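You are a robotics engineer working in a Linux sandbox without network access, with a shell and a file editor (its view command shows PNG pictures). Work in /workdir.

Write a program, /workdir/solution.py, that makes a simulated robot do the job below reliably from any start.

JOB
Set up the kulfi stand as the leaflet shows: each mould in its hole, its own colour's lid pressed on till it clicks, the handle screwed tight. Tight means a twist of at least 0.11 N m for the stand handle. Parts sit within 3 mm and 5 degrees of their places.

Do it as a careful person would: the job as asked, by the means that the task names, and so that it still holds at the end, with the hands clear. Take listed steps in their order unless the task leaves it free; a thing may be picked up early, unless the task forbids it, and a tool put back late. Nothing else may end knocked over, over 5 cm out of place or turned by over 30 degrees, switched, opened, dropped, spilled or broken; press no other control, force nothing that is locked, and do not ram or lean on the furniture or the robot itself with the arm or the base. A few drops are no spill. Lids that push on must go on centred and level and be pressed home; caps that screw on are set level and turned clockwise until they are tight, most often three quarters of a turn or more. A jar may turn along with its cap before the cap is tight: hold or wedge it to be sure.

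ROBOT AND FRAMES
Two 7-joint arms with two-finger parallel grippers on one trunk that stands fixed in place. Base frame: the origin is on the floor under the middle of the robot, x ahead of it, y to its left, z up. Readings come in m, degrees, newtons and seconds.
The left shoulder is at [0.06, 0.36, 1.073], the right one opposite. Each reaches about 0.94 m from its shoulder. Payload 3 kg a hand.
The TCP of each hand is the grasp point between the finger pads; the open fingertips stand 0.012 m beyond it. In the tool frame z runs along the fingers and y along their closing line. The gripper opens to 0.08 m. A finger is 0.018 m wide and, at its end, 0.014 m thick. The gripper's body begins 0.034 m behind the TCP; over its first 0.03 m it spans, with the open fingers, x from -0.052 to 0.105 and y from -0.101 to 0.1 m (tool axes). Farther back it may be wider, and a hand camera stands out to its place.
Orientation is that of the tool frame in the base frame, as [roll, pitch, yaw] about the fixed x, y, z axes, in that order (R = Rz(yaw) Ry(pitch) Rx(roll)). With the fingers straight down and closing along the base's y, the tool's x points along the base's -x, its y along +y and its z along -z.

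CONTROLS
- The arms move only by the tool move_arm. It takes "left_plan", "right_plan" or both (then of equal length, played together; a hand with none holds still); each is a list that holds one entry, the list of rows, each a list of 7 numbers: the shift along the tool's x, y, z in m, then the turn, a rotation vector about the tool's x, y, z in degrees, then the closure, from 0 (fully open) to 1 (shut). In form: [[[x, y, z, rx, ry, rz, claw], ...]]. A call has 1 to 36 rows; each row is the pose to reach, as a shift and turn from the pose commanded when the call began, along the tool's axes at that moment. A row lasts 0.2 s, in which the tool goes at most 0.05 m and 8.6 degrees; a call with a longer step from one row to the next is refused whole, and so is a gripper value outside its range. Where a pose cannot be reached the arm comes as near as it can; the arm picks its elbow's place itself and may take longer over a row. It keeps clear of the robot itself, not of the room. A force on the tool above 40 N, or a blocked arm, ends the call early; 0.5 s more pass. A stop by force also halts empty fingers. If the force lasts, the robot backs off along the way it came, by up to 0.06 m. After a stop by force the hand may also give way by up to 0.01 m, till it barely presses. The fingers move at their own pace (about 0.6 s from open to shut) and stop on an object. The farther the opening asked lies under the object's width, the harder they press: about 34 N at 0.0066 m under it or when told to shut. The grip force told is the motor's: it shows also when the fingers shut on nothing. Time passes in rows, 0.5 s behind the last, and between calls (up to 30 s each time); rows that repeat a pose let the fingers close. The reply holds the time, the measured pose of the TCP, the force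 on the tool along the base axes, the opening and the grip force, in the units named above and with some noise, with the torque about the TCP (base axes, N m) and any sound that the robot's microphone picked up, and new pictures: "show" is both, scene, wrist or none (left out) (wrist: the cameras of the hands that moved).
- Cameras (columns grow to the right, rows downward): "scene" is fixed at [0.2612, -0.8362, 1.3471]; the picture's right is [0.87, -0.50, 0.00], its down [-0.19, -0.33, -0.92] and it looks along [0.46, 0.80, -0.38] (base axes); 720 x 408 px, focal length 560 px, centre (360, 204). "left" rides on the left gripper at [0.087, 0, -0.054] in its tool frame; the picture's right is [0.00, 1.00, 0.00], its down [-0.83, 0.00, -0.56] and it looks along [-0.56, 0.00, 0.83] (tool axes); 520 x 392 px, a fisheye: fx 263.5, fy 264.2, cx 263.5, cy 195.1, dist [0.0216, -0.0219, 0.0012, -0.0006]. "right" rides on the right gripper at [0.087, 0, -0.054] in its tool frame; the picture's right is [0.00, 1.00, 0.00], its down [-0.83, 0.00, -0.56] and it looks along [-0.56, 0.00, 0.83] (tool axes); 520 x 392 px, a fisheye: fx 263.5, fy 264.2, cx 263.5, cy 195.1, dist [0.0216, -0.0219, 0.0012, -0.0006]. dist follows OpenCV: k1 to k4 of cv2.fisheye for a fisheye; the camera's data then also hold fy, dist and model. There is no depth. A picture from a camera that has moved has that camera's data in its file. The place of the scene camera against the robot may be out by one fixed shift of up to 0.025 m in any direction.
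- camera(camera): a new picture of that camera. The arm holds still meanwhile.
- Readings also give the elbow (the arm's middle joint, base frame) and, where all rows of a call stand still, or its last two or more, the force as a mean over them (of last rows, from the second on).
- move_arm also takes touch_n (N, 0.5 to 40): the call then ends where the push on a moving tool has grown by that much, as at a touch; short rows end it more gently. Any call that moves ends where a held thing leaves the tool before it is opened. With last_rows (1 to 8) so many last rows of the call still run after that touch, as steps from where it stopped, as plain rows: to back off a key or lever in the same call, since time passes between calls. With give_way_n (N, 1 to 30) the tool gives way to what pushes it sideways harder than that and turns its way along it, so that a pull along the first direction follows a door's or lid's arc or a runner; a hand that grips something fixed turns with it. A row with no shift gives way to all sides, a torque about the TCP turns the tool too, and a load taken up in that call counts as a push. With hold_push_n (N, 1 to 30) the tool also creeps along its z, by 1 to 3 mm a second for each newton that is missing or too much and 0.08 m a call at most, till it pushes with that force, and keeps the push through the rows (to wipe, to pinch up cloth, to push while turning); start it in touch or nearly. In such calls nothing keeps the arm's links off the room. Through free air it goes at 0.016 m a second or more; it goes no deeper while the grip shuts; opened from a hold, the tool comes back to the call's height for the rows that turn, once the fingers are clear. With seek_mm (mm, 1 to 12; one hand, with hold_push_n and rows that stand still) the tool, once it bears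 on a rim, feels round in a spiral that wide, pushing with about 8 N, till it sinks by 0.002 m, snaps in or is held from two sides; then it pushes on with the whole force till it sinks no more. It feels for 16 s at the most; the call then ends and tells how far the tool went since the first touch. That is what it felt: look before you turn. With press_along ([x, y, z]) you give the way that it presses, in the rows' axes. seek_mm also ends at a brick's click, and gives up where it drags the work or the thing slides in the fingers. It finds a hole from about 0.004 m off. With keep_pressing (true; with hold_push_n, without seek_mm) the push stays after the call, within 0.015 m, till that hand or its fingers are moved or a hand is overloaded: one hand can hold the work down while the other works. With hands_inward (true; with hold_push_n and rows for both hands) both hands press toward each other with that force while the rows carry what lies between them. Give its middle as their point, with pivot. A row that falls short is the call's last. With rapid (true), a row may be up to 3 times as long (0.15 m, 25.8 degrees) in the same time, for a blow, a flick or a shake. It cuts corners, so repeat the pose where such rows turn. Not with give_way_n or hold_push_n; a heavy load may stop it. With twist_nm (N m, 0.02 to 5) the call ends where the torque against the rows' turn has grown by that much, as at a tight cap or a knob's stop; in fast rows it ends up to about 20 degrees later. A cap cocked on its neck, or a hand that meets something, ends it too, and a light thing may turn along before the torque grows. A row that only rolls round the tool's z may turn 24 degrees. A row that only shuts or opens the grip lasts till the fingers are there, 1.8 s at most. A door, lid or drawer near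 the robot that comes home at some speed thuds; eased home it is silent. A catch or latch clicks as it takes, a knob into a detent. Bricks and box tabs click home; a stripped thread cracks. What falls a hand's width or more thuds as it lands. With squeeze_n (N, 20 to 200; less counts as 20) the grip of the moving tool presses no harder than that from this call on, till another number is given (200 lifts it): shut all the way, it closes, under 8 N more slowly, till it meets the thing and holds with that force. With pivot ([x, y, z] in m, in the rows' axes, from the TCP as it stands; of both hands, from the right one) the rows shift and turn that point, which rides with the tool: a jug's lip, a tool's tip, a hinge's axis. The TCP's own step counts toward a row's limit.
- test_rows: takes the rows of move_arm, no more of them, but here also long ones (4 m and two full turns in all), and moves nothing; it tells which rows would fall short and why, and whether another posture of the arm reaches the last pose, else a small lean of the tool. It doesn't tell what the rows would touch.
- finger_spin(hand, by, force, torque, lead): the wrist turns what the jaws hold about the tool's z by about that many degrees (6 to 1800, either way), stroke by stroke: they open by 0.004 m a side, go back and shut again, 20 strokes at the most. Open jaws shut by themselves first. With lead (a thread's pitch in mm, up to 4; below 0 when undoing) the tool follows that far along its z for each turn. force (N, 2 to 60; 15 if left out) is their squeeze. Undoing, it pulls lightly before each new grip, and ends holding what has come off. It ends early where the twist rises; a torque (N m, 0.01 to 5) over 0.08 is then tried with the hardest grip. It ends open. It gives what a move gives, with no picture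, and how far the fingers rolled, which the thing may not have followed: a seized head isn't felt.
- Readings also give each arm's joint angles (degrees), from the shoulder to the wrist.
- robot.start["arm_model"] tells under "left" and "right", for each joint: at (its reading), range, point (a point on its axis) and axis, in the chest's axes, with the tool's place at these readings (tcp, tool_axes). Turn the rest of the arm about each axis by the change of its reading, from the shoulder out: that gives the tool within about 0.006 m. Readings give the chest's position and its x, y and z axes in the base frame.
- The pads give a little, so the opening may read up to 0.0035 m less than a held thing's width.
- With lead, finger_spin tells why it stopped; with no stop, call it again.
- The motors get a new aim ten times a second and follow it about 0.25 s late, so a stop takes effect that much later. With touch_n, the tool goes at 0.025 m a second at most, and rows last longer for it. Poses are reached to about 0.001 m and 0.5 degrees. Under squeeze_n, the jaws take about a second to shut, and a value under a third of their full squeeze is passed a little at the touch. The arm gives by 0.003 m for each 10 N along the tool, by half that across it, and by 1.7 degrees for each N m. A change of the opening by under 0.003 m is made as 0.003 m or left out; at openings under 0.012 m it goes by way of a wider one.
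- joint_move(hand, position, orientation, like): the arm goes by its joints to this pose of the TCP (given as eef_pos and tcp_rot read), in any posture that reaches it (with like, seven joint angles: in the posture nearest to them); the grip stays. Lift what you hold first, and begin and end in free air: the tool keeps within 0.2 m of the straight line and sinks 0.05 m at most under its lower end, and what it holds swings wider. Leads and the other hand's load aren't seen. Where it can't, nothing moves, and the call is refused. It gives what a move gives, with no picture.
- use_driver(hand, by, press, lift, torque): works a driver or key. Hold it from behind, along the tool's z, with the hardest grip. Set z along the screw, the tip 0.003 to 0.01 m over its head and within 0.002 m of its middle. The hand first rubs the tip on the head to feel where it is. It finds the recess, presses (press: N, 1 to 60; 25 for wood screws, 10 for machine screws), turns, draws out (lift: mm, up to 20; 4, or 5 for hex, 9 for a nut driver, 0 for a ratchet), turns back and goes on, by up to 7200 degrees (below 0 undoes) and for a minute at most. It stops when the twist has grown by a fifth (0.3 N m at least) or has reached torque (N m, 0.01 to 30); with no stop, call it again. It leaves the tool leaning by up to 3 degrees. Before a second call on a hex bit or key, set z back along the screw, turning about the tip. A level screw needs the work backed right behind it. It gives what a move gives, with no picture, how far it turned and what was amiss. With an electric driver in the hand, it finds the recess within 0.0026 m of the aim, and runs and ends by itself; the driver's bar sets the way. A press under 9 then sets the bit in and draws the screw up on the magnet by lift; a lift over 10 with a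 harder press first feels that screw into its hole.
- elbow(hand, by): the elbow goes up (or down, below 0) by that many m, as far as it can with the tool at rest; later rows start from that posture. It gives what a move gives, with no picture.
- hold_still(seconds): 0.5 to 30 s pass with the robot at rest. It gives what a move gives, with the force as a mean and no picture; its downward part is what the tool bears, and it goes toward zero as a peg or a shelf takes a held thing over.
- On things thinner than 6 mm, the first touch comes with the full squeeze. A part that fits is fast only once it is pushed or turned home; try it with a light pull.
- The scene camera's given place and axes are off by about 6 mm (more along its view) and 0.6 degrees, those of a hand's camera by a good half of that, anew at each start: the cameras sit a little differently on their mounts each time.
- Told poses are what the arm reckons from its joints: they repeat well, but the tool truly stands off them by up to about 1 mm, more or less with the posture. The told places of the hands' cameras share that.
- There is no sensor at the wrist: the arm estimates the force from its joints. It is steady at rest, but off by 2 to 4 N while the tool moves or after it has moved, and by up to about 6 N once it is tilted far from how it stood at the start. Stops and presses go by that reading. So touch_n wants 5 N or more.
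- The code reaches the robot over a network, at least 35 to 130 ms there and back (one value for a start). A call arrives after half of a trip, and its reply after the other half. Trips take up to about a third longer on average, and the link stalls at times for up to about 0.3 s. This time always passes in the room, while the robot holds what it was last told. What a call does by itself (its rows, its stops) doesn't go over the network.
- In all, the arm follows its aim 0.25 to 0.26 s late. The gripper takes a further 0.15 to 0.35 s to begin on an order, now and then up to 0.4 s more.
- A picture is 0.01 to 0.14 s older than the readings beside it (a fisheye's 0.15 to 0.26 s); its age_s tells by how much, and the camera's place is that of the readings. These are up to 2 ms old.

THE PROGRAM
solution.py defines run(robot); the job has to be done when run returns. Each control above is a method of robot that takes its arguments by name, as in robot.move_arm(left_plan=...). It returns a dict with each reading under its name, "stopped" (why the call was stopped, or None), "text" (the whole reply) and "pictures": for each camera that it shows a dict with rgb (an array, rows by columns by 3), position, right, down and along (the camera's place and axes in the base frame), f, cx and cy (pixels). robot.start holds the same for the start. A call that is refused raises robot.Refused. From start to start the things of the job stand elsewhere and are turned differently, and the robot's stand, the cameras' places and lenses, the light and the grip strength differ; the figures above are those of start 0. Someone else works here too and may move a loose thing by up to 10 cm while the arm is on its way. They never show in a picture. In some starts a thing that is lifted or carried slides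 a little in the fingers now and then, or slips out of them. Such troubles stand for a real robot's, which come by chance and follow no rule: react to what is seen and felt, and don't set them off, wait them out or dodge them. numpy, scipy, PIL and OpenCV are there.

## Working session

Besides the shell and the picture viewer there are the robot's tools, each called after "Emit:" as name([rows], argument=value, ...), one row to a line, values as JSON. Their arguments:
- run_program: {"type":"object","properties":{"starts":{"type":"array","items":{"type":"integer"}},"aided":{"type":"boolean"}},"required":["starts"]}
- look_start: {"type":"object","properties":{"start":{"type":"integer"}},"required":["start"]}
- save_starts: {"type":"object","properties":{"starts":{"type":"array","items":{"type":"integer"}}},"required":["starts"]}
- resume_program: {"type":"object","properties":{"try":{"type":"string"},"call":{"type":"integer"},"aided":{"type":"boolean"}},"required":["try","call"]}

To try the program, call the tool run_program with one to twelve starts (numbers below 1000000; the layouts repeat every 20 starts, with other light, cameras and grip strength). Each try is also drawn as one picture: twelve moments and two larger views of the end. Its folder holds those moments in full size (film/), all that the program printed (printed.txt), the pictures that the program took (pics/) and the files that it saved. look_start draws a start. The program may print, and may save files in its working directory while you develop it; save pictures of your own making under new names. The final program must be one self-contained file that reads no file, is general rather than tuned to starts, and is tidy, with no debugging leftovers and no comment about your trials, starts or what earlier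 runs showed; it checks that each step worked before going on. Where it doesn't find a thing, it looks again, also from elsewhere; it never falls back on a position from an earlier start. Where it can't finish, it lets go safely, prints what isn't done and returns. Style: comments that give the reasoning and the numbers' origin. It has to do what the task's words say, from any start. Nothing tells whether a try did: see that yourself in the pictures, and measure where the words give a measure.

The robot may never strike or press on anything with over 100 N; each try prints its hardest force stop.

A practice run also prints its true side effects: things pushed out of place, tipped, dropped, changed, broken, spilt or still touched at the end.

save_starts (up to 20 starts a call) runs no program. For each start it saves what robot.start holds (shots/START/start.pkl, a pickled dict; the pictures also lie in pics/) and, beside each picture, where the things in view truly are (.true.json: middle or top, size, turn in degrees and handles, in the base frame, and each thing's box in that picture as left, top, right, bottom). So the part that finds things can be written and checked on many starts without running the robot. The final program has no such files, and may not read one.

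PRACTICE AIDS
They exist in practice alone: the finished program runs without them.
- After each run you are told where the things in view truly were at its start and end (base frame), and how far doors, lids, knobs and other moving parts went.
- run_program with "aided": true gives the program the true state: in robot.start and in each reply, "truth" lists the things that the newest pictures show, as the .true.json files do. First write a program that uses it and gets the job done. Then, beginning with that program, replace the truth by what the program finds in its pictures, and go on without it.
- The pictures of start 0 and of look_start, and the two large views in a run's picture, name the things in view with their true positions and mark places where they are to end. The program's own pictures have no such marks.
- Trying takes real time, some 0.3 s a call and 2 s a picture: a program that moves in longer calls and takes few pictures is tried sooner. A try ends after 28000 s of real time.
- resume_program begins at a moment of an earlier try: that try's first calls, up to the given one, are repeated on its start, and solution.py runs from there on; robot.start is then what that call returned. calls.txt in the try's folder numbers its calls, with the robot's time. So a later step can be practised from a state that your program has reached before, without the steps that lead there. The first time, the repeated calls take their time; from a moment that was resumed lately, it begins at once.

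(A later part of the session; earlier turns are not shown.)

Emit:
run_program(starts=[1504,1525,1546,1567,1588,1609,1630,1651,1672,1694,1716,1738])

```text
start 1504: the program ran to its end; ended at 665 s after 316 calls; force stops 0; side effects: none; picture: runs/029_start1504/film.png
truly, at the start (base frame, m): kulfi stand middle [0.69, 0.033, 0.907], turned -96.0 degrees; green kulfi mould middle [0.722, 0.363, 0.882], turned -89.0 degrees; orange kulfi mould middle [0.72, 0.283, 0.882], turned -89.0 degrees; pink kulfi mould middle [0.717, 0.203, 0.882], turned -89.0 degrees; green kulfi mould middle [0.729, -0.209, 0.882], turned -86.0 degrees; orange kulfi mould middle [0.731, -0.289, 0.882], turned -86.0 degrees; pink kulfi mould middle [0.728, -0.129, 0.882], turned -86.0 degrees; green mould lid middle [0.613, 0.206, 0.873], turned 178.0 degrees; orange mould lid middle [0.618, 0.366, 0.873], turned 178.0 degrees; pink mould lid middle [0.615, 0.286, 0.873], turned 178.0 degrees; green mould lid middle [0.625, -0.211, 0.873], turned -179.0 degrees; orange mould lid middle [0.626, -0.291, 0.873], turned -179.0 degrees; pink mould lid middle [0.623, -0.131, 0.873], turned -179.0 degrees; stand handle middle [0.688, -0.403, 0.902], turned 162.0 degrees; blue tray middle [0.677, 0.284, 0.866], turned -92.0 degrees; kitchen scale tare button middle [0.614, 0.475, 0.879], slid to -0.0 (shut 0.0, open 0.002)
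truly, at the end (base frame, m): kulfi stand middle [0.69, 0.031, 0.907], turned -100.0 degrees; green kulfi mould middle [0.679, -0.028, 0.916], turned 131.0 degrees; orange kulfi mould middle [0.736, -0.009, 0.916], turned 146.0 degrees; pink kulfi mould middle [0.634, 0.011, 0.916], turned 106.0 degrees; green kulfi mould middle [0.7, 0.089, 0.916], turned 82.0 degrees; orange kulfi mould middle [0.645, 0.07, 0.916], turned 51.0 degrees; pink kulfi mould middle [0.746, 0.052, 0.916], turned 74.0 degrees; green mould lid middle [0.7, 0.089, 0.955], turned 172.0 degrees; orange mould lid middle [0.645, 0.07, 0.955], turned -152.0 degrees; pink mould lid middle [0.746, 0.052, 0.955], turned 119.0 degrees; green mould lid middle [0.679, -0.028, 0.955], turned -174.0 degrees; orange mould lid middle [0.736, -0.009, 0.955], turned -137.0 degrees; pink mould lid middle [0.634, 0.011, 0.955], turned -93.0 degrees; stand handle middle [0.69, 0.031, 0.98], turned -171.0 degrees; blue tray middle [0.676, 0.279, 0.866], turned -92.0 degrees; grey tray middle [0.687, -0.207, 0.866], turned -89.0 degrees
truly, parts that move: kitchen scale tare button slides from 0 (shut) to 2 (open) mm: -0 at the start, -0 to -0 on the way, -0 at the end
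Setback: the left hand missed the pink mould.
Setback: the right hand missed the green lid.
The kulfi stand is set up.

start 1525: the program ran to its end; ended at 627 s after 312 calls; force stops 0; side effects: none; picture: runs/029_start1525/film.png
truly, at the start (base frame, m): kulfi stand middle [0.624, 0.044, 0.907], turned -90.0 degrees; green kulfi mould middle [0.683, 0.36, 0.882], turned -88.0 degrees; orange kulfi mould middle [0.683, 0.28, 0.882], turned -88.0 degrees; pink kulfi mould middle [0.683, 0.2, 0.882], turned -88.0 degrees; green kulfi mould middle [0.682, -0.22, 0.882], turned -88.0 degrees; orange kulfi mould middle [0.682, -0.3, 0.882], turned -88.0 degrees; pink kulfi mould middle [0.682, -0.14, 0.882], turned -88.0 degrees; green mould lid middle [0.578, 0.2, 0.873], turned 180.0 degrees; orange mould lid middle [0.578, 0.36, 0.873], turned 180.0 degrees; pink mould lid middle [0.578, 0.28, 0.873], turned 180.0 degrees; green mould lid middle [0.578, -0.22, 0.873], turned 180.0 degrees; orange mould lid middle [0.578, -0.3, 0.873], turned 180.0 degrees; pink mould lid middle [0.578, -0.14, 0.873], turned 180.0 degrees; stand handle middle [0.64, -0.432, 0.902], turned -145.0 degrees; blue tray middle [0.64, 0.28, 0.866], turned -90.0 degrees; grey tray middle [0.64, -0.22, 0.866], turned -90.0 degrees
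truly, at the end (base frame, m): kulfi stand middle [0.621, 0.044, 0.907], turned -96.0 degrees; green kulfi mould middle [0.614, -0.014, 0.916], turned 129.0 degrees; orange kulfi mould middle [0.573, 0.079, 0.916], turned 145.0 degrees; pink kulfi mould middle [0.567, 0.02, 0.916], turned 109.0 degrees; green kulfi mould middle [0.628, 0.104, 0.916], turned 84.0 degrees; orange kulfi mould middle [0.669, 0.01, 0.916], turned 54.0 degrees; pink kulfi mould middle [0.675, 0.069, 0.916], turned 82.0 degrees; green mould lid middle [0.628, 0.104, 0.955], turned -160.0 degrees; orange mould lid middle [0.669, 0.01, 0.955], turned 64.0 degrees; pink mould lid middle [0.675, 0.069, 0.955], turned 123.0 degrees; green mould lid middle [0.614, -0.014, 0.955], turned -172.0 degrees; orange mould lid middle [0.573, 0.079, 0.955], turned -136.0 degrees; pink mould lid middle [0.567, 0.02, 0.955], turned -91.0 degrees; stand handle middle [0.621, 0.044, 0.98], turned -117.0 degrees; grey tray middle [0.64, -0.22, 0.866], turned -90.0 degrees; blue tray middle [0.64, 0.28, 0.866], turned -90.0 degrees
truly, parts that move: kitchen scale tare button slides from 0 (shut) to 2 (open) mm: -0 at the start, -0 to -0 on the way, -0 at the end
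The kulfi stand is set up.

start 1546: the program ran to its end; ended at 640 s after 302 calls; force stops 0; side effects: none; picture: runs/029_start1546/film.png
truly, at the start (base frame, m): kulfi stand middle [0.681, -0.074, 0.907], turned -86.0 degrees; green kulfi mould middle [0.731, 0.247, 0.882], turned -89.0 degrees; orange kulfi mould middle [0.73, 0.167, 0.882], turned -89.0 degrees; pink kulfi mould middle [0.728, 0.087, 0.882], turned -89.0 degrees; green kulfi mould middle [0.725, -0.318, 0.882], turned -91.0 degrees; orange kulfi mould middle [0.72, -0.398, 0.882], turned -91.0 degrees; pink kulfi mould middle [0.729, -0.238, 0.882], turned -91.0 degrees; green mould lid middle [0.624, 0.089, 0.873], turned 179.0 degrees; orange mould lid middle [0.627, 0.249, 0.873], turned 179.0 degrees; pink mould lid middle [0.625, 0.169, 0.873], turned 179.0 degrees; green mould lid middle [0.62, -0.312, 0.873], turned 177.0 degrees; orange mould lid middle [0.616, -0.392, 0.873], turned 177.0 degrees; pink mould lid middle [0.625, -0.232, 0.873], turned 177.0 degrees; stand handle middle [0.696, -0.498, 0.902], turned 170.0 degrees; grey tray middle [0.682, -0.315, 0.866], turned -93.0 degrees; blue tray middle [0.687, 0.168, 0.866], turned -91.0 degrees
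truly, at the end (base frame, m): kulfi stand middle [0.679, -0.075, 0.907], turned -88.0 degrees; green kulfi mould middle [0.681, -0.134, 0.916], turned 125.0 degrees; orange kulfi mould middle [0.731, -0.103, 0.916], turned 159.0 degrees; pink kulfi mould middle [0.73, -0.043, 0.916], turned 129.0 degrees; green kulfi mould middle [0.677, -0.015, 0.916], turned 87.0 degrees; orange kulfi mould middle [0.625, -0.046, 0.916], turned 57.0 degrees; pink kulfi mould middle [0.628, -0.106, 0.916], turned 64.0 degrees; green mould lid middle [0.677, -0.015, 0.955], turned -167.0 degrees; orange mould lid middle [0.625, -0.046, 0.955], turned 77.0 degrees; pink mould lid middle [0.628, -0.106, 0.955], turned 138.0 degrees; green mould lid middle [0.681, -0.134, 0.955], turned 166.0 degrees; orange mould lid middle [0.731, -0.103, 0.955], turned -129.0 degrees; pink mould lid middle [0.73, -0.043, 0.955], turned 101.0 degrees; stand handle middle [0.679, -0.075, 0.98], turned -166.0 degrees; blue tray middle [0.687, 0.168, 0.866], turned -91.0 degrees; kitchen scale tare button middle [0.614, 0.375, 0.879], slid to -0.0 (shut 0.0, open 0.002)
truly, parts that move: kitchen scale tare button slides from 0 (shut) to 2 (open) mm: -0 at the start, -0 to -0 on the way, -0 at the end
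Setback: the right hand missed the green lid.
The kulfi stand is set up.

start 1567: the program ran to its end; ended at 656 s after 311 calls; force stops 0; side effects: none; picture: runs/029_start1567/film.png
truly, at the start (base frame, m): kulfi stand middle [0.745, 0.03, 0.907], turned -90.0 degrees; green kulfi mould middle [0.768, 0.354, 0.882], turned -85.0 degrees; orange kulfi mould middle [0.772, 0.274, 0.882], turned -85.0 degrees; pink kulfi mould middle [0.776, 0.194, 0.882], turned -85.0 degrees; green kulfi mould middle [0.77, -0.207, 0.882], turned -88.0 degrees; orange kulfi mould middle [0.769, -0.287, 0.882], turned -88.0 degrees; pink kulfi mould middle [0.771, -0.127, 0.882], turned -88.0 degrees; green mould lid middle [0.672, 0.188, 0.873], turned -177.0 degrees; orange mould lid middle [0.664, 0.348, 0.873], turned -177.0 degrees; pink mould lid middle [0.668, 0.268, 0.873], turned -177.0 degrees; green mould lid middle [0.665, -0.205, 0.873], turned 179.0 degrees; orange mould lid middle [0.664, -0.285, 0.873], turned 179.0 degrees; pink mould lid middle [0.666, -0.125, 0.873], turned 179.0 degrees; stand handle middle [0.719, -0.377, 0.902], turned 179.0 degrees; grey tray middle [0.727, -0.206, 0.866], turned -91.0 degrees; kitchen scale tare button middle [0.664, 0.475, 0.879], slid to -0.0 (shut 0.0, open 0.002)
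truly, at the end (base frame, m): kulfi stand middle [0.744, 0.028, 0.907], turned -94.0 degrees; green kulfi mould middle [0.74, -0.033, 0.916], turned 128.0 degrees; orange kulfi mould middle [0.793, -0.005, 0.916], turned 151.0 degrees; pink kulfi mould middle [0.69, 0.001, 0.916], turned 114.0 degrees; green kulfi mould middle [0.748, 0.088, 0.916], turned 87.0 degrees; orange kulfi mould middle [0.694, 0.061, 0.916], turned 55.0 degrees; pink kulfi mould middle [0.797, 0.054, 0.916], turned 71.0 degrees; green mould lid middle [0.748, 0.088, 0.955], turned -177.0 degrees; orange mould lid middle [0.694, 0.061, 0.955], turned -130.0 degrees; pink mould lid middle [0.797, 0.054, 0.955], turned 129.0 degrees; green mould lid middle [0.74, -0.033, 0.955], turned -168.0 degrees; orange mould lid middle [0.793, -0.005, 0.955], turned -134.0 degrees; pink mould lid middle [0.69, 0.001, 0.955], turned 115.0 degrees; stand handle middle [0.744, 0.028, 0.98], turned -154.0 degrees; blue tray middle [0.73, 0.271, 0.866], turned -87.0 degrees; grey tray middle [0.728, -0.203, 0.866], turned -91.0 degrees
truly, parts that move: kitchen scale tare button slides from 0 (shut) to 2 (open) mm: -0 at the start, -0 to -0 on the way, -0 at the end
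The kulfi stand is set up.

start 1588: the program ran to its end; ended at 626 s after 303 calls; force stops 0; side effects: none; picture: runs/029_start1588/film.png
truly, at the start (base frame, m): kulfi stand middle [0.695, 0.03, 0.907], turned -90.0 degrees; green kulfi mould middle [0.718, 0.353, 0.882], turned -88.0 degrees; orange kulfi mould middle [0.718, 0.273, 0.882], turned -88.0 degrees; pink kulfi mould middle [0.718, 0.193, 0.882], turned -88.0 degrees; green kulfi mould middle [0.722, -0.205, 0.882], turned -88.0 degrees; orange kulfi mould middle [0.721, -0.285, 0.882], turned -88.0 degrees; pink kulfi mould middle [0.722, -0.125, 0.882], turned -88.0 degrees; green mould lid middle [0.614, 0.193, 0.873], turned 180.0 degrees; orange mould lid middle [0.614, 0.353, 0.873], turned 180.0 degrees; pink mould lid middle [0.614, 0.273, 0.873], turned 180.0 degrees; green mould lid middle [0.617, -0.203, 0.873], turned 179.0 degrees; orange mould lid middle [0.616, -0.283, 0.873], turned 179.0 degrees; pink mould lid middle [0.618, -0.123, 0.873], turned 179.0 degrees; stand handle middle [0.717, -0.414, 0.902], turned -149.0 degrees; blue tray middle [0.676, 0.273, 0.866], turned -90.0 degrees; kitchen scale tare button middle [0.614, 0.475, 0.879], slid to -0.0 (shut 0.0, open 0.002)
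truly, at the end (base frame, m): kulfi stand middle [0.688, 0.03, 0.907], turned -90.0 degrees; green kulfi mould middle [0.687, -0.031, 0.916], turned 135.0 degrees; orange kulfi mould middle [0.635, 0.06, 0.916], turned 150.0 degrees; pink kulfi mould middle [0.637, 0.0, 0.916], turned 100.0 degrees; green kulfi mould middle [0.687, 0.09, 0.916], turned 89.0 degrees; orange kulfi mould middle [0.739, 0.0, 0.916], turned 60.0 degrees; pink kulfi mould middle [0.74, 0.06, 0.916], turned 89.0 degrees; green mould lid middle [0.687, 0.09, 0.955], turned -179.0 degrees; orange mould lid middle [0.739, 0.0, 0.955], turned -126.0 degrees; pink mould lid middle [0.74, 0.06, 0.955], turned 129.0 degrees; green mould lid middle [0.687, -0.031, 0.955], turned -167.0 degrees; orange mould lid middle [0.635, 0.06, 0.955], turned -132.0 degrees; pink mould lid middle [0.637, 0.0, 0.955], turned 114.0 degrees; stand handle middle [0.688, 0.03, 0.98], turned -127.0 degrees; blue tray middle [0.676, 0.273, 0.866], turned -90.0 degrees; grey tray middle [0.679, -0.203, 0.866], turned -91.0 degrees
truly, parts that move: kitchen scale tare button slides from 0 (shut) to 2 (open) mm: -0 at the start, -0 to -0 on the way, -0 at the end
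The kulfi stand is set up.

start 1609: the program ran to its end; ended at 609 s after 289 calls; force stops 0; side effects: none; picture: runs/029_start1609/film.png
truly, at the start (base frame, m): kulfi stand middle [0.627, -0.005, 0.907], turned -88.0 degrees; green kulfi mould middle [0.675, 0.317, 0.882], turned -86.0 degrees; orange kulfi mould middle [0.677, 0.237, 0.882], turned -86.0 degrees; pink kulfi mould middle [0.679, 0.157, 0.882], turned -86.0 degrees; green kulfi mould middle [0.674, -0.257, 0.882], turned -90.0 degrees; orange kulfi mould middle [0.671, -0.337, 0.882], turned -90.0 degrees; pink kulfi mould middle [0.678, -0.177, 0.882], turned -90.0 degrees; green mould lid middle [0.574, 0.154, 0.873], turned -179.0 degrees; orange mould lid middle [0.571, 0.314, 0.873], turned -179.0 degrees; pink mould lid middle [0.573, 0.234, 0.873], turned -179.0 degrees; green mould lid middle [0.57, -0.252, 0.873], turned 177.0 degrees; orange mould lid middle [0.566, -0.332, 0.873], turned 177.0 degrees; pink mould lid middle [0.574, -0.172, 0.873], turned 177.0 degrees; stand handle middle [0.667, -0.472, 0.902], turned -164.0 degrees; blue tray middle [0.635, 0.236, 0.866], turned -89.0 degrees; grey tray middle [0.632, -0.255, 0.866], turned -93.0 degrees
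truly, at the end (base frame, m): kulfi stand middle [0.626, -0.006, 0.907], turned -88.0 degrees; green kulfi mould middle [0.627, -0.065, 0.916], turned 131.0 degrees; orange kulfi mould middle [0.679, -0.034, 0.916], turned 155.0 degrees; pink kulfi mould middle [0.575, -0.036, 0.916], turned 120.0 degrees; green kulfi mould middle [0.624, 0.055, 0.916], turned 91.0 degrees; orange kulfi mould middle [0.574, 0.023, 0.916], turned 55.0 degrees; pink kulfi mould middle [0.676, 0.026, 0.916], turned 77.0 degrees; green mould lid middle [0.624, 0.055, 0.955], turned -163.0 degrees; orange mould lid middle [0.574, 0.023, 0.955], turned 77.0 degrees; pink mould lid middle [0.676, 0.026, 0.955], turned 133.0 degrees; green mould lid middle [0.627, -0.065, 0.955], turned -167.0 degrees; orange mould lid middle [0.679, -0.034, 0.955], turned -132.0 degrees; pink mould lid middle [0.575, -0.036, 0.955], turned 108.0 degrees; stand handle middle [0.626, -0.006, 0.98], turned -132.0 degrees; kitchen scale tare button middle [0.564, 0.425, 0.879], slid to -0.0 (shut 0.0, open 0.002); grey tray middle [0.632, -0.255, 0.866], turned -93.0 degrees
truly, parts that move: kitchen scale tare button slides from 0 (shut) to 2 (open) mm: -0 at the start, -0 to -0 on the way, -0 at the end
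The kulfi stand is set up.

start 1630: the program ran to its end; ended at 641 s after 295 calls; force stops 0; side effects: none; picture: runs/029_start1630/film.png
truly, at the start (base frame, m): kulfi stand middle [0.682, -0.085, 0.907], turned -96.0 degrees; green kulfi mould middle [0.732, 0.26, 0.882], turned -88.0 degrees; orange kulfi mould middle [0.732, 0.18, 0.882], turned -88.0 degrees; pink kulfi mould middle [0.732, 0.1, 0.882], turned -88.0 degrees; green kulfi mould middle [0.723, -0.328, 0.882], turned -87.0 degrees; orange kulfi mould middle [0.724, -0.408, 0.882], turned -87.0 degrees; pink kulfi mould middle [0.722, -0.248, 0.882], turned -87.0 degrees; green mould lid middle [0.628, 0.1, 0.873], turned 180.0 degrees; orange mould lid middle [0.628, 0.26, 0.873], turned -180.0 degrees; pink mould lid middle [0.628, 0.18, 0.873], turned 180.0 degrees; green mould lid middle [0.619, -0.33, 0.873], turned -179.0 degrees; orange mould lid middle [0.62, -0.41, 0.873], turned -179.0 degrees; pink mould lid middle [0.617, -0.25, 0.873], turned -179.0 degrees; stand handle middle [0.718, -0.513, 0.902], turned 169.0 degrees; grey tray middle [0.681, -0.329, 0.866], turned -89.0 degrees; blue tray middle [0.69, 0.18, 0.866], turned -90.0 degrees
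truly, at the end (base frame, m): kulfi stand middle [0.68, -0.084, 0.907], turned -101.0 degrees; green kulfi mould middle [0.667, -0.142, 0.916], turned 121.0 degrees; orange kulfi mould middle [0.725, -0.123, 0.916], turned 146.0 degrees; pink kulfi mould middle [0.737, -0.066, 0.916], turned 120.0 degrees; green kulfi mould middle [0.691, -0.025, 0.916], turned 82.0 degrees; orange kulfi mould middle [0.634, -0.045, 0.916], turned 41.0 degrees; pink kulfi mould middle [0.622, -0.102, 0.916], turned 62.0 degrees; green mould lid middle [0.691, -0.025, 0.955], turned 135.0 degrees; orange mould lid middle [0.634, -0.045, 0.955], turned 55.0 degrees; pink mould lid middle [0.622, -0.102, 0.955], turned 126.0 degrees; green mould lid middle [0.667, -0.142, 0.955], turned -174.0 degrees; orange mould lid middle [0.725, -0.123, 0.955], turned -139.0 degrees; pink mould lid middle [0.737, -0.066, 0.955], turned 100.0 degrees; stand handle middle [0.68, -0.084, 0.98], turned -175.0 degrees; blue tray middle [0.689, 0.177, 0.866], turned -90.0 degrees; grey tray middle [0.681, -0.329, 0.866], turned -89.0 degrees
truly, parts that move: kitchen scale tare button slides from 0 (shut) to 2 (open) mm: -0 at the start, -0 to -0 on the way, -0 at the end
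Setback: the left hand missed the green lid.
The kulfi stand is set up.

start 1651: the program ran to its end; ended at 615 s after 293 calls; force stops 0; side effects: none; picture: runs/029_start1651/film.png
truly, at the start (base frame, m): kulfi stand middle [0.679, -0.062, 0.907], turned -83.0 degrees; green kulfi mould middle [0.716, 0.267, 0.882], turned -86.0 degrees; orange kulfi mould middle [0.718, 0.187, 0.882], turned -86.0 degrees; pink kulfi mould middle [0.719, 0.107, 0.882], turned -86.0 degrees; green kulfi mould middle [0.732, -0.32, 0.882], turned -88.0 degrees; orange kulfi mould middle [0.732, -0.4, 0.882], turned -88.0 degrees; pink kulfi mould middle [0.732, -0.24, 0.882], turned -88.0 degrees; green mould lid middle [0.615, 0.105, 0.873], turned -179.0 degrees; orange mould lid middle [0.612, 0.265, 0.873], turned -179.0 degrees; pink mould lid middle [0.613, 0.185, 0.873], turned -179.0 degrees; green mould lid middle [0.628, -0.32, 0.873], turned 180.0 degrees; orange mould lid middle [0.628, -0.4, 0.873], turned 180.0 degrees; pink mould lid middle [0.628, -0.24, 0.873], turned 180.0 degrees; stand handle middle [0.666, -0.522, 0.902], turned -148.0 degrees; blue tray middle [0.675, 0.186, 0.866], turned -89.0 degrees; grey tray middle [0.69, -0.32, 0.866], turned -90.0 degrees
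truly, at the end (base frame, m): kulfi stand middle [0.679, -0.064, 0.907], turned -88.0 degrees; green kulfi mould middle [0.68, -0.123, 0.916], turned 122.0 degrees; orange kulfi mould middle [0.732, -0.091, 0.916], turned 161.0 degrees; pink kulfi mould middle [0.729, -0.032, 0.916], turned 129.0 degrees; green kulfi mould middle [0.677, -0.004, 0.916], turned 89.0 degrees; orange kulfi mould middle [0.625, -0.036, 0.916], turned 57.0 degrees; pink kulfi mould middle [0.628, -0.095, 0.916], turned 64.0 degrees; green mould lid middle [0.677, -0.004, 0.955], turned -170.0 degrees; orange mould lid middle [0.625, -0.036, 0.955], turned 76.0 degrees; pink mould lid middle [0.628, -0.095, 0.955], turned 150.0 degrees; green mould lid middle [0.68, -0.123, 0.955], turned -164.0 degrees; orange mould lid middle [0.732, -0.091, 0.955], turned -125.0 degrees; pink mould lid middle [0.729, -0.032, 0.955], turned 105.0 degrees; stand handle middle [0.679, -0.064, 0.98], turned -128.0 degrees; blue tray middle [0.675, 0.186, 0.866], turned -89.0 degrees; kitchen scale tare button middle [0.614, 0.375, 0.879], slid to -0.0 (shut 0.0, open 0.002)
truly, parts that move: kitchen scale tare button slides from 0 (shut) to 2 (open) mm: -0 at the start, -0 to -0 on the way, -0 at the end
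The kulfi stand is set up.

start 1672: the program ran to its end; ended at 589 s after 280 calls; force stops 0; side effects: none; picture: runs/029_start1672/film.png
truly, at the start (base frame, m): kulfi stand middle [0.597, -0.02, 0.907], turned -13.0 degrees; green kulfi mould middle [0.683, 0.31, 0.882], turned -88.0 degrees; orange kulfi mould middle [0.683, 0.23, 0.882], turned -88.0 degrees; pink kulfi mould middle [0.683, 0.15, 0.882], turned -88.0 degrees; green kulfi mould middle [0.682, -0.27, 0.882], turned -88.0 degrees; orange kulfi mould middle [0.682, -0.35, 0.882], turned -88.0 degrees; pink kulfi mould middle [0.682, -0.19, 0.882], turned -88.0 degrees; green mould lid middle [0.578, 0.15, 0.873], turned 180.0 degrees; orange mould lid middle [0.578, 0.31, 0.873], turned 180.0 degrees; pink mould lid middle [0.578, 0.23, 0.873], turned 180.0 degrees; green mould lid middle [0.578, -0.27, 0.873], turned 180.0 degrees; orange mould lid middle [0.578, -0.35, 0.873], turned 180.0 degrees; pink mould lid middle [0.578, -0.19, 0.873], turned 180.0 degrees; stand handle middle [0.629, -0.456, 0.902], turned -176.0 degrees; blue tray middle [0.64, 0.23, 0.866], turned -90.0 degrees; grey tray middle [0.64, -0.27, 0.866], turned -90.0 degrees
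truly, at the end (base frame, m): kulfi stand middle [0.597, -0.019, 0.907], turned -17.0 degrees; green kulfi mould middle [0.61, -0.077, 0.916], turned 125.0 degrees; orange kulfi mould middle [0.655, -0.037, 0.916], turned 171.0 degrees; pink kulfi mould middle [0.553, -0.059, 0.916], turned 126.0 degrees; green kulfi mould middle [0.584, 0.039, 0.916], turned 102.0 degrees; orange kulfi mould middle [0.54, -0.001, 0.916], turned 61.0 degrees; pink kulfi mould middle [0.642, 0.021, 0.916], turned 69.0 degrees; green mould lid middle [0.584, 0.039, 0.955], turned -137.0 degrees; orange mould lid middle [0.54, -0.001, 0.955], turned 86.0 degrees; pink mould lid middle [0.642, 0.021, 0.955], turned 146.0 degrees; green mould lid middle [0.61, -0.077, 0.955], turned -159.0 degrees; orange mould lid middle [0.655, -0.037, 0.955], turned -114.0 degrees; pink mould lid middle [0.553, -0.059, 0.955], turned 102.0 degrees; stand handle middle [0.597, -0.019, 0.98], turned -149.0 degrees; kitchen scale tare button middle [0.564, 0.425, 0.879], slid to -0.0 (shut 0.0, open 0.002); blue tray middle [0.64, 0.23, 0.866], turned -90.0 degrees
truly, parts that move: kitchen scale tare button slides from 0 (shut) to 2 (open) mm: -0 at the start, -0 to -0 on the way, -0 at the end
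The kulfi stand is set up.

start 1694: the program ran to its end; ended at 602 s after 290 calls; force stops 0; side effects: none; picture: runs/029_start1694/film.png
truly, at the start (base frame, m): kulfi stand middle [0.645, 0.08, 0.907], turned -90.0 degrees; green kulfi mould middle [0.674, 0.399, 0.882], turned -90.0 degrees; orange kulfi mould middle [0.671, 0.319, 0.882], turned -90.0 degrees; pink kulfi mould middle [0.668, 0.24, 0.882], turned -90.0 degrees; green kulfi mould middle [0.68, -0.158, 0.882], turned -86.0 degrees; orange kulfi mould middle [0.682, -0.238, 0.882], turned -86.0 degrees; pink kulfi mould middle [0.678, -0.078, 0.882], turned -86.0 degrees; green mould lid middle [0.563, 0.244, 0.873], turned 178.0 degrees; orange mould lid middle [0.57, 0.404, 0.873], turned 178.0 degrees; pink mould lid middle [0.567, 0.324, 0.873], turned 178.0 degrees; green mould lid middle [0.575, -0.16, 0.873], turned -179.0 degrees; orange mould lid middle [0.577, -0.24, 0.873], turned -179.0 degrees; pink mould lid middle [0.573, -0.08, 0.873], turned -179.0 degrees; stand handle middle [0.665, -0.344, 0.902], turned 173.0 degrees; grey tray middle [0.637, -0.159, 0.866], turned -89.0 degrees; handle holder middle [0.665, -0.344, 0.869], turned -97.0 degrees
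truly, at the end (base frame, m): kulfi stand middle [0.645, 0.081, 0.907], turned -93.0 degrees; green kulfi mould middle [0.642, 0.022, 0.916], turned 136.0 degrees; orange kulfi mould middle [0.595, 0.114, 0.916], turned 148.0 degrees; pink kulfi mould middle [0.592, 0.054, 0.916], turned 84.0 degrees; green kulfi mould middle [0.648, 0.141, 0.916], turned 87.0 degrees; orange kulfi mould middle [0.695, 0.049, 0.916], turned 49.0 degrees; pink kulfi mould middle [0.698, 0.11, 0.916], turned 103.0 degrees; green mould lid middle [0.648, 0.141, 0.955], turned -179.0 degrees; orange mould lid middle [0.695, 0.049, 0.955], turned -131.0 degrees; pink mould lid middle [0.698, 0.11, 0.955], turned 125.0 degrees; green mould lid middle [0.642, 0.022, 0.955], turned -166.0 degrees; orange mould lid middle [0.595, 0.114, 0.955], turned -131.0 degrees; pink mould lid middle [0.592, 0.054, 0.955], turned -90.0 degrees; stand handle middle [0.645, 0.081, 0.98], turned -155.0 degrees; blue tray middle [0.629, 0.32, 0.866], turned -93.0 degrees; grey tray middle [0.637, -0.159, 0.866], turned -89.0 degrees
truly, parts that move: kitchen scale tare button slides from 0 (shut) to 2 (open) mm: -0 at the start, -0 to -0 on the way, -0 at the end
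The kulfi stand is set up.

start 1716: the program ran to its end; ended at 623 s after 296 calls; force stops 0; side effects: none; picture: runs/029_start1716/film.png
truly, at the start (base frame, m): kulfi stand middle [0.699, -0.137, 0.907], turned -93.0 degrees; green kulfi mould middle [0.727, 0.211, 0.882], turned -88.0 degrees; orange kulfi mould middle [0.726, 0.131, 0.882], turned -88.0 degrees; pink kulfi mould middle [0.725, 0.051, 0.882], turned -88.0 degrees; green kulfi mould middle [0.715, -0.376, 0.882], turned -88.0 degrees; orange kulfi mould middle [0.715, -0.456, 0.882], turned -88.0 degrees; pink kulfi mould middle [0.715, -0.296, 0.882], turned -88.0 degrees; green mould lid middle [0.62, 0.052, 0.873], turned 179.0 degrees; orange mould lid middle [0.623, 0.212, 0.873], turned 179.0 degrees; pink mould lid middle [0.622, 0.132, 0.873], turned 179.0 degrees; green mould lid middle [0.61, -0.375, 0.873], turned 180.0 degrees; orange mould lid middle [0.61, -0.455, 0.873], turned 180.0 degrees; pink mould lid middle [0.611, -0.295, 0.873], turned 180.0 degrees; stand handle middle [0.693, -0.565, 0.902], turned -167.0 degrees; grey tray middle [0.672, -0.376, 0.866], turned -90.0 degrees; blue tray middle [0.684, 0.131, 0.866], turned -91.0 degrees
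truly, at the end (base frame, m): kulfi stand middle [0.691, -0.138, 0.907], turned -91.0 degrees; green kulfi mould middle [0.689, -0.197, 0.916], turned 134.0 degrees; orange kulfi mould middle [0.742, -0.168, 0.916], turned 153.0 degrees; pink kulfi mould middle [0.743, -0.108, 0.916], turned 128.0 degrees; green kulfi mould middle [0.691, -0.078, 0.916], turned 86.0 degrees; orange kulfi mould middle [0.639, -0.107, 0.916], turned 35.0 degrees; pink kulfi mould middle [0.638, -0.166, 0.916], turned 67.0 degrees; green mould lid middle [0.691, -0.078, 0.955], turned 166.0 degrees; orange mould lid middle [0.639, -0.107, 0.955], turned 71.0 degrees; pink mould lid middle [0.638, -0.166, 0.955], turned 131.0 degrees; green mould lid middle [0.689, -0.197, 0.955], turned -158.0 degrees; orange mould lid middle [0.742, -0.168, 0.955], turned -135.0 degrees; pink mould lid middle [0.743, -0.108, 0.955], turned 117.0 degrees; stand handle middle [0.691, -0.138, 0.98], turned -143.0 degrees; blue tray middle [0.683, 0.131, 0.866], turned -91.0 degrees; grey tray middle [0.673, -0.375, 0.866], turned -90.0 degrees
truly, parts that move: kitchen scale tare button slides from 0 (shut) to 2 (open) mm: -0 at the start, -0 to -0 on the way, -0 at the end
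The kulfi stand is set up.

start 1738: the program ran to its end; ended at 638 s after 299 calls; force stops 0; side effects: none; picture: runs/029_start1738/film.png
truly, at the start (base frame, m): kulfi stand middle [0.623, -0.121, 0.907], turned -88.0 degrees; green kulfi mould middle [0.675, 0.22, 0.882], turned -86.0 degrees; orange kulfi mould middle [0.678, 0.14, 0.882], turned -86.0 degrees; pink kulfi mould middle [0.68, 0.06, 0.882], turned -86.0 degrees; green kulfi mould middle [0.682, -0.37, 0.882], turned -88.0 degrees; orange kulfi mould middle [0.682, -0.45, 0.882], turned -88.0 degrees; pink kulfi mould middle [0.682, -0.29, 0.882], turned -88.0 degrees; green mould lid middle [0.576, 0.056, 0.873], turned -178.0 degrees; orange mould lid middle [0.571, 0.216, 0.873], turned -178.0 degrees; pink mould lid middle [0.573, 0.136, 0.873], turned -178.0 degrees; green mould lid middle [0.578, -0.37, 0.873], turned 180.0 degrees; orange mould lid middle [0.578, -0.45, 0.873], turned 180.0 degrees; pink mould lid middle [0.578, -0.29, 0.873], turned -180.0 degrees; stand handle middle [0.627, -0.572, 0.902], turned -153.0 degrees; blue tray middle [0.635, 0.138, 0.866], turned -88.0 degrees; kitchen scale tare button middle [0.564, 0.325, 0.879], slid to -0.0 (shut 0.0, open 0.002)
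truly, at the end (base frame, m): kulfi stand middle [0.624, -0.123, 0.907], turned -94.0 degrees; green kulfi mould middle [0.619, -0.183, 0.916], turned 122.0 degrees; orange kulfi mould middle [0.673, -0.156, 0.916], turned 155.0 degrees; pink kulfi mould middle [0.677, -0.096, 0.916], turned 124.0 degrees; green kulfi mould middle [0.628, -0.064, 0.916], turned 85.0 degrees; orange kulfi mould middle [0.574, -0.09, 0.916], turned 50.0 degrees; pink kulfi mould middle [0.569, -0.148, 0.916], turned 71.0 degrees; green mould lid middle [0.628, -0.064, 0.955], turned -177.0 degrees; orange mould lid middle [0.574, -0.09, 0.955], turned 73.0 degrees; pink mould lid middle [0.569, -0.148, 0.955], turned 133.0 degrees; green mould lid middle [0.619, -0.183, 0.955], turned -169.0 degrees; orange mould lid middle [0.673, -0.156, 0.955], turned -130.0 degrees; pink mould lid middle [0.677, -0.096, 0.955], turned 95.0 degrees; stand handle middle [0.624, -0.123, 0.98], turned -133.0 degrees; blue tray middle [0.635, 0.138, 0.866], turned -88.0 degrees; grey tray middle [0.64, -0.37, 0.866], turned -90.0 degrees
truly, parts that move: kitchen scale tare button slides from 0 (shut) to 2 (open) mm: -0 at the start, -0 to -0 on the way, -0 at the end
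The kulfi stand is set up.
```

```bash
cd /workdir && cmp solution.py runs/029_start1738/solution.py && echo "solution.py is the tested file"; cat runs/027_*/printed.txt runs/029_*/printed.txt | sed -E 's/(left|right) //; s/(pink|green|orange) lid/lid/' | sort | uniq -c; grep -l Setback runs/027_*/printed.txt runs/029_*/printed.txt | wc -l; python3 - <<'E'
import cv2,glob,numpy as np
ims=[]
for d in sorted(glob.glob('/workdir/runs/029_*')):
    f=sorted(f for f in glob.glob(d+'/pics/*.png') if not f.split('/')[-1].startswith('000'))[-1]
    im=cv2.resize(cv2.imread(f)[::-1,::-1].copy(),(390,294)); cv2.putText(im,d[-4:],(5,20),0,.6,(0,255,255),2); ims.append(im)
cv2.imwrite('/workdir/v/end.png',np.vstack([np.hstack(ims[k:k+4]) for k in range(0,12,4)]))
E
```

```text
solution.py is the tested file
      5 Setback: the hand missed the lid.
      3 Setback: the hand missed the pink mould.
     24 The kulfi stand is set up.
6
```

View /workdir/v/end.png

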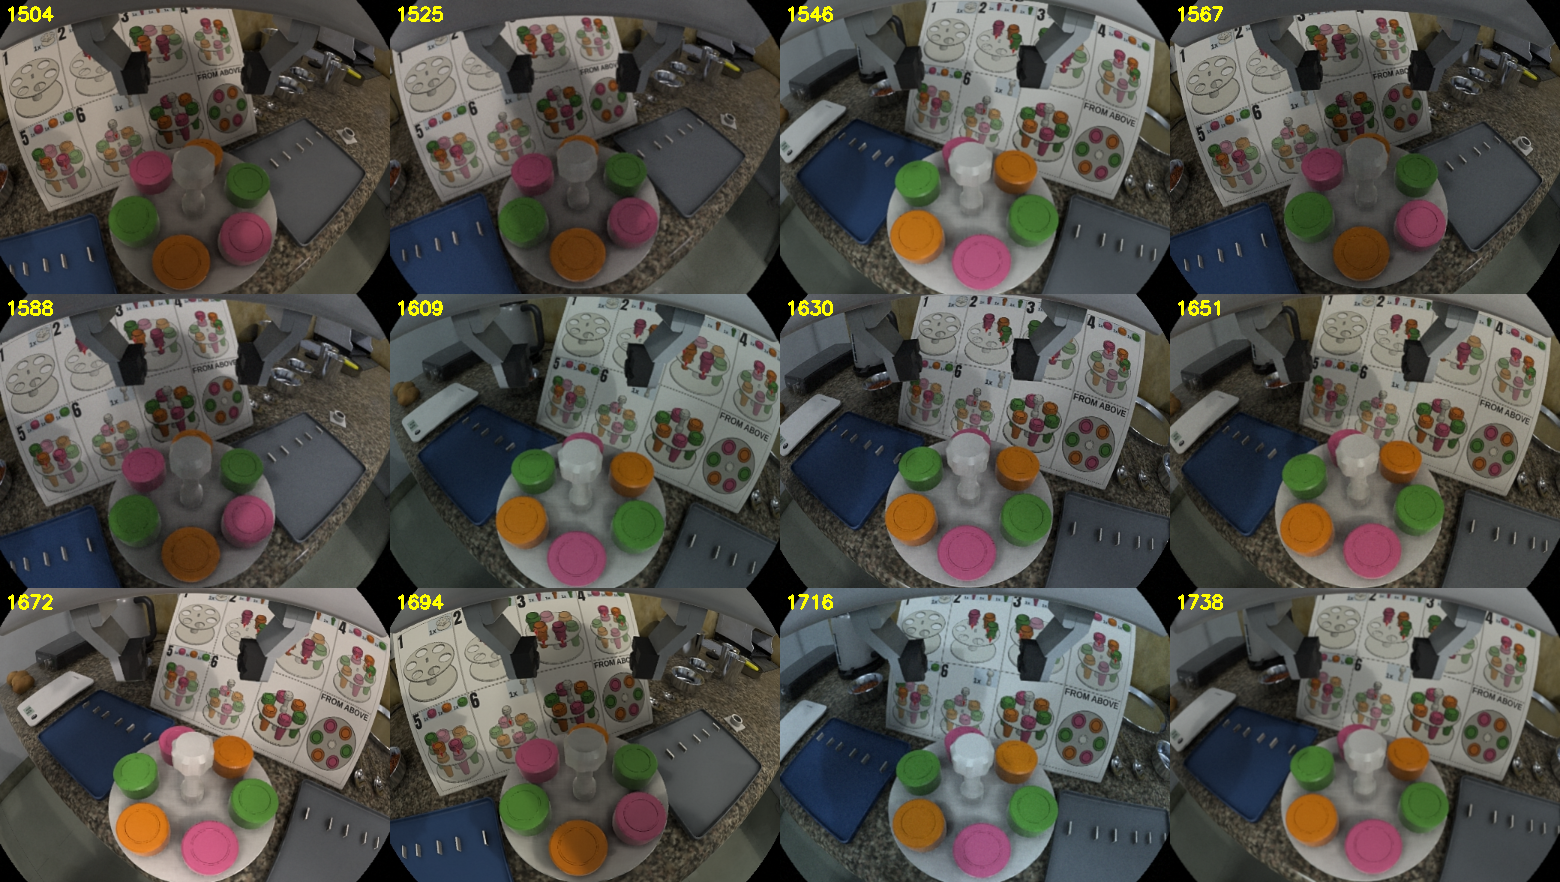

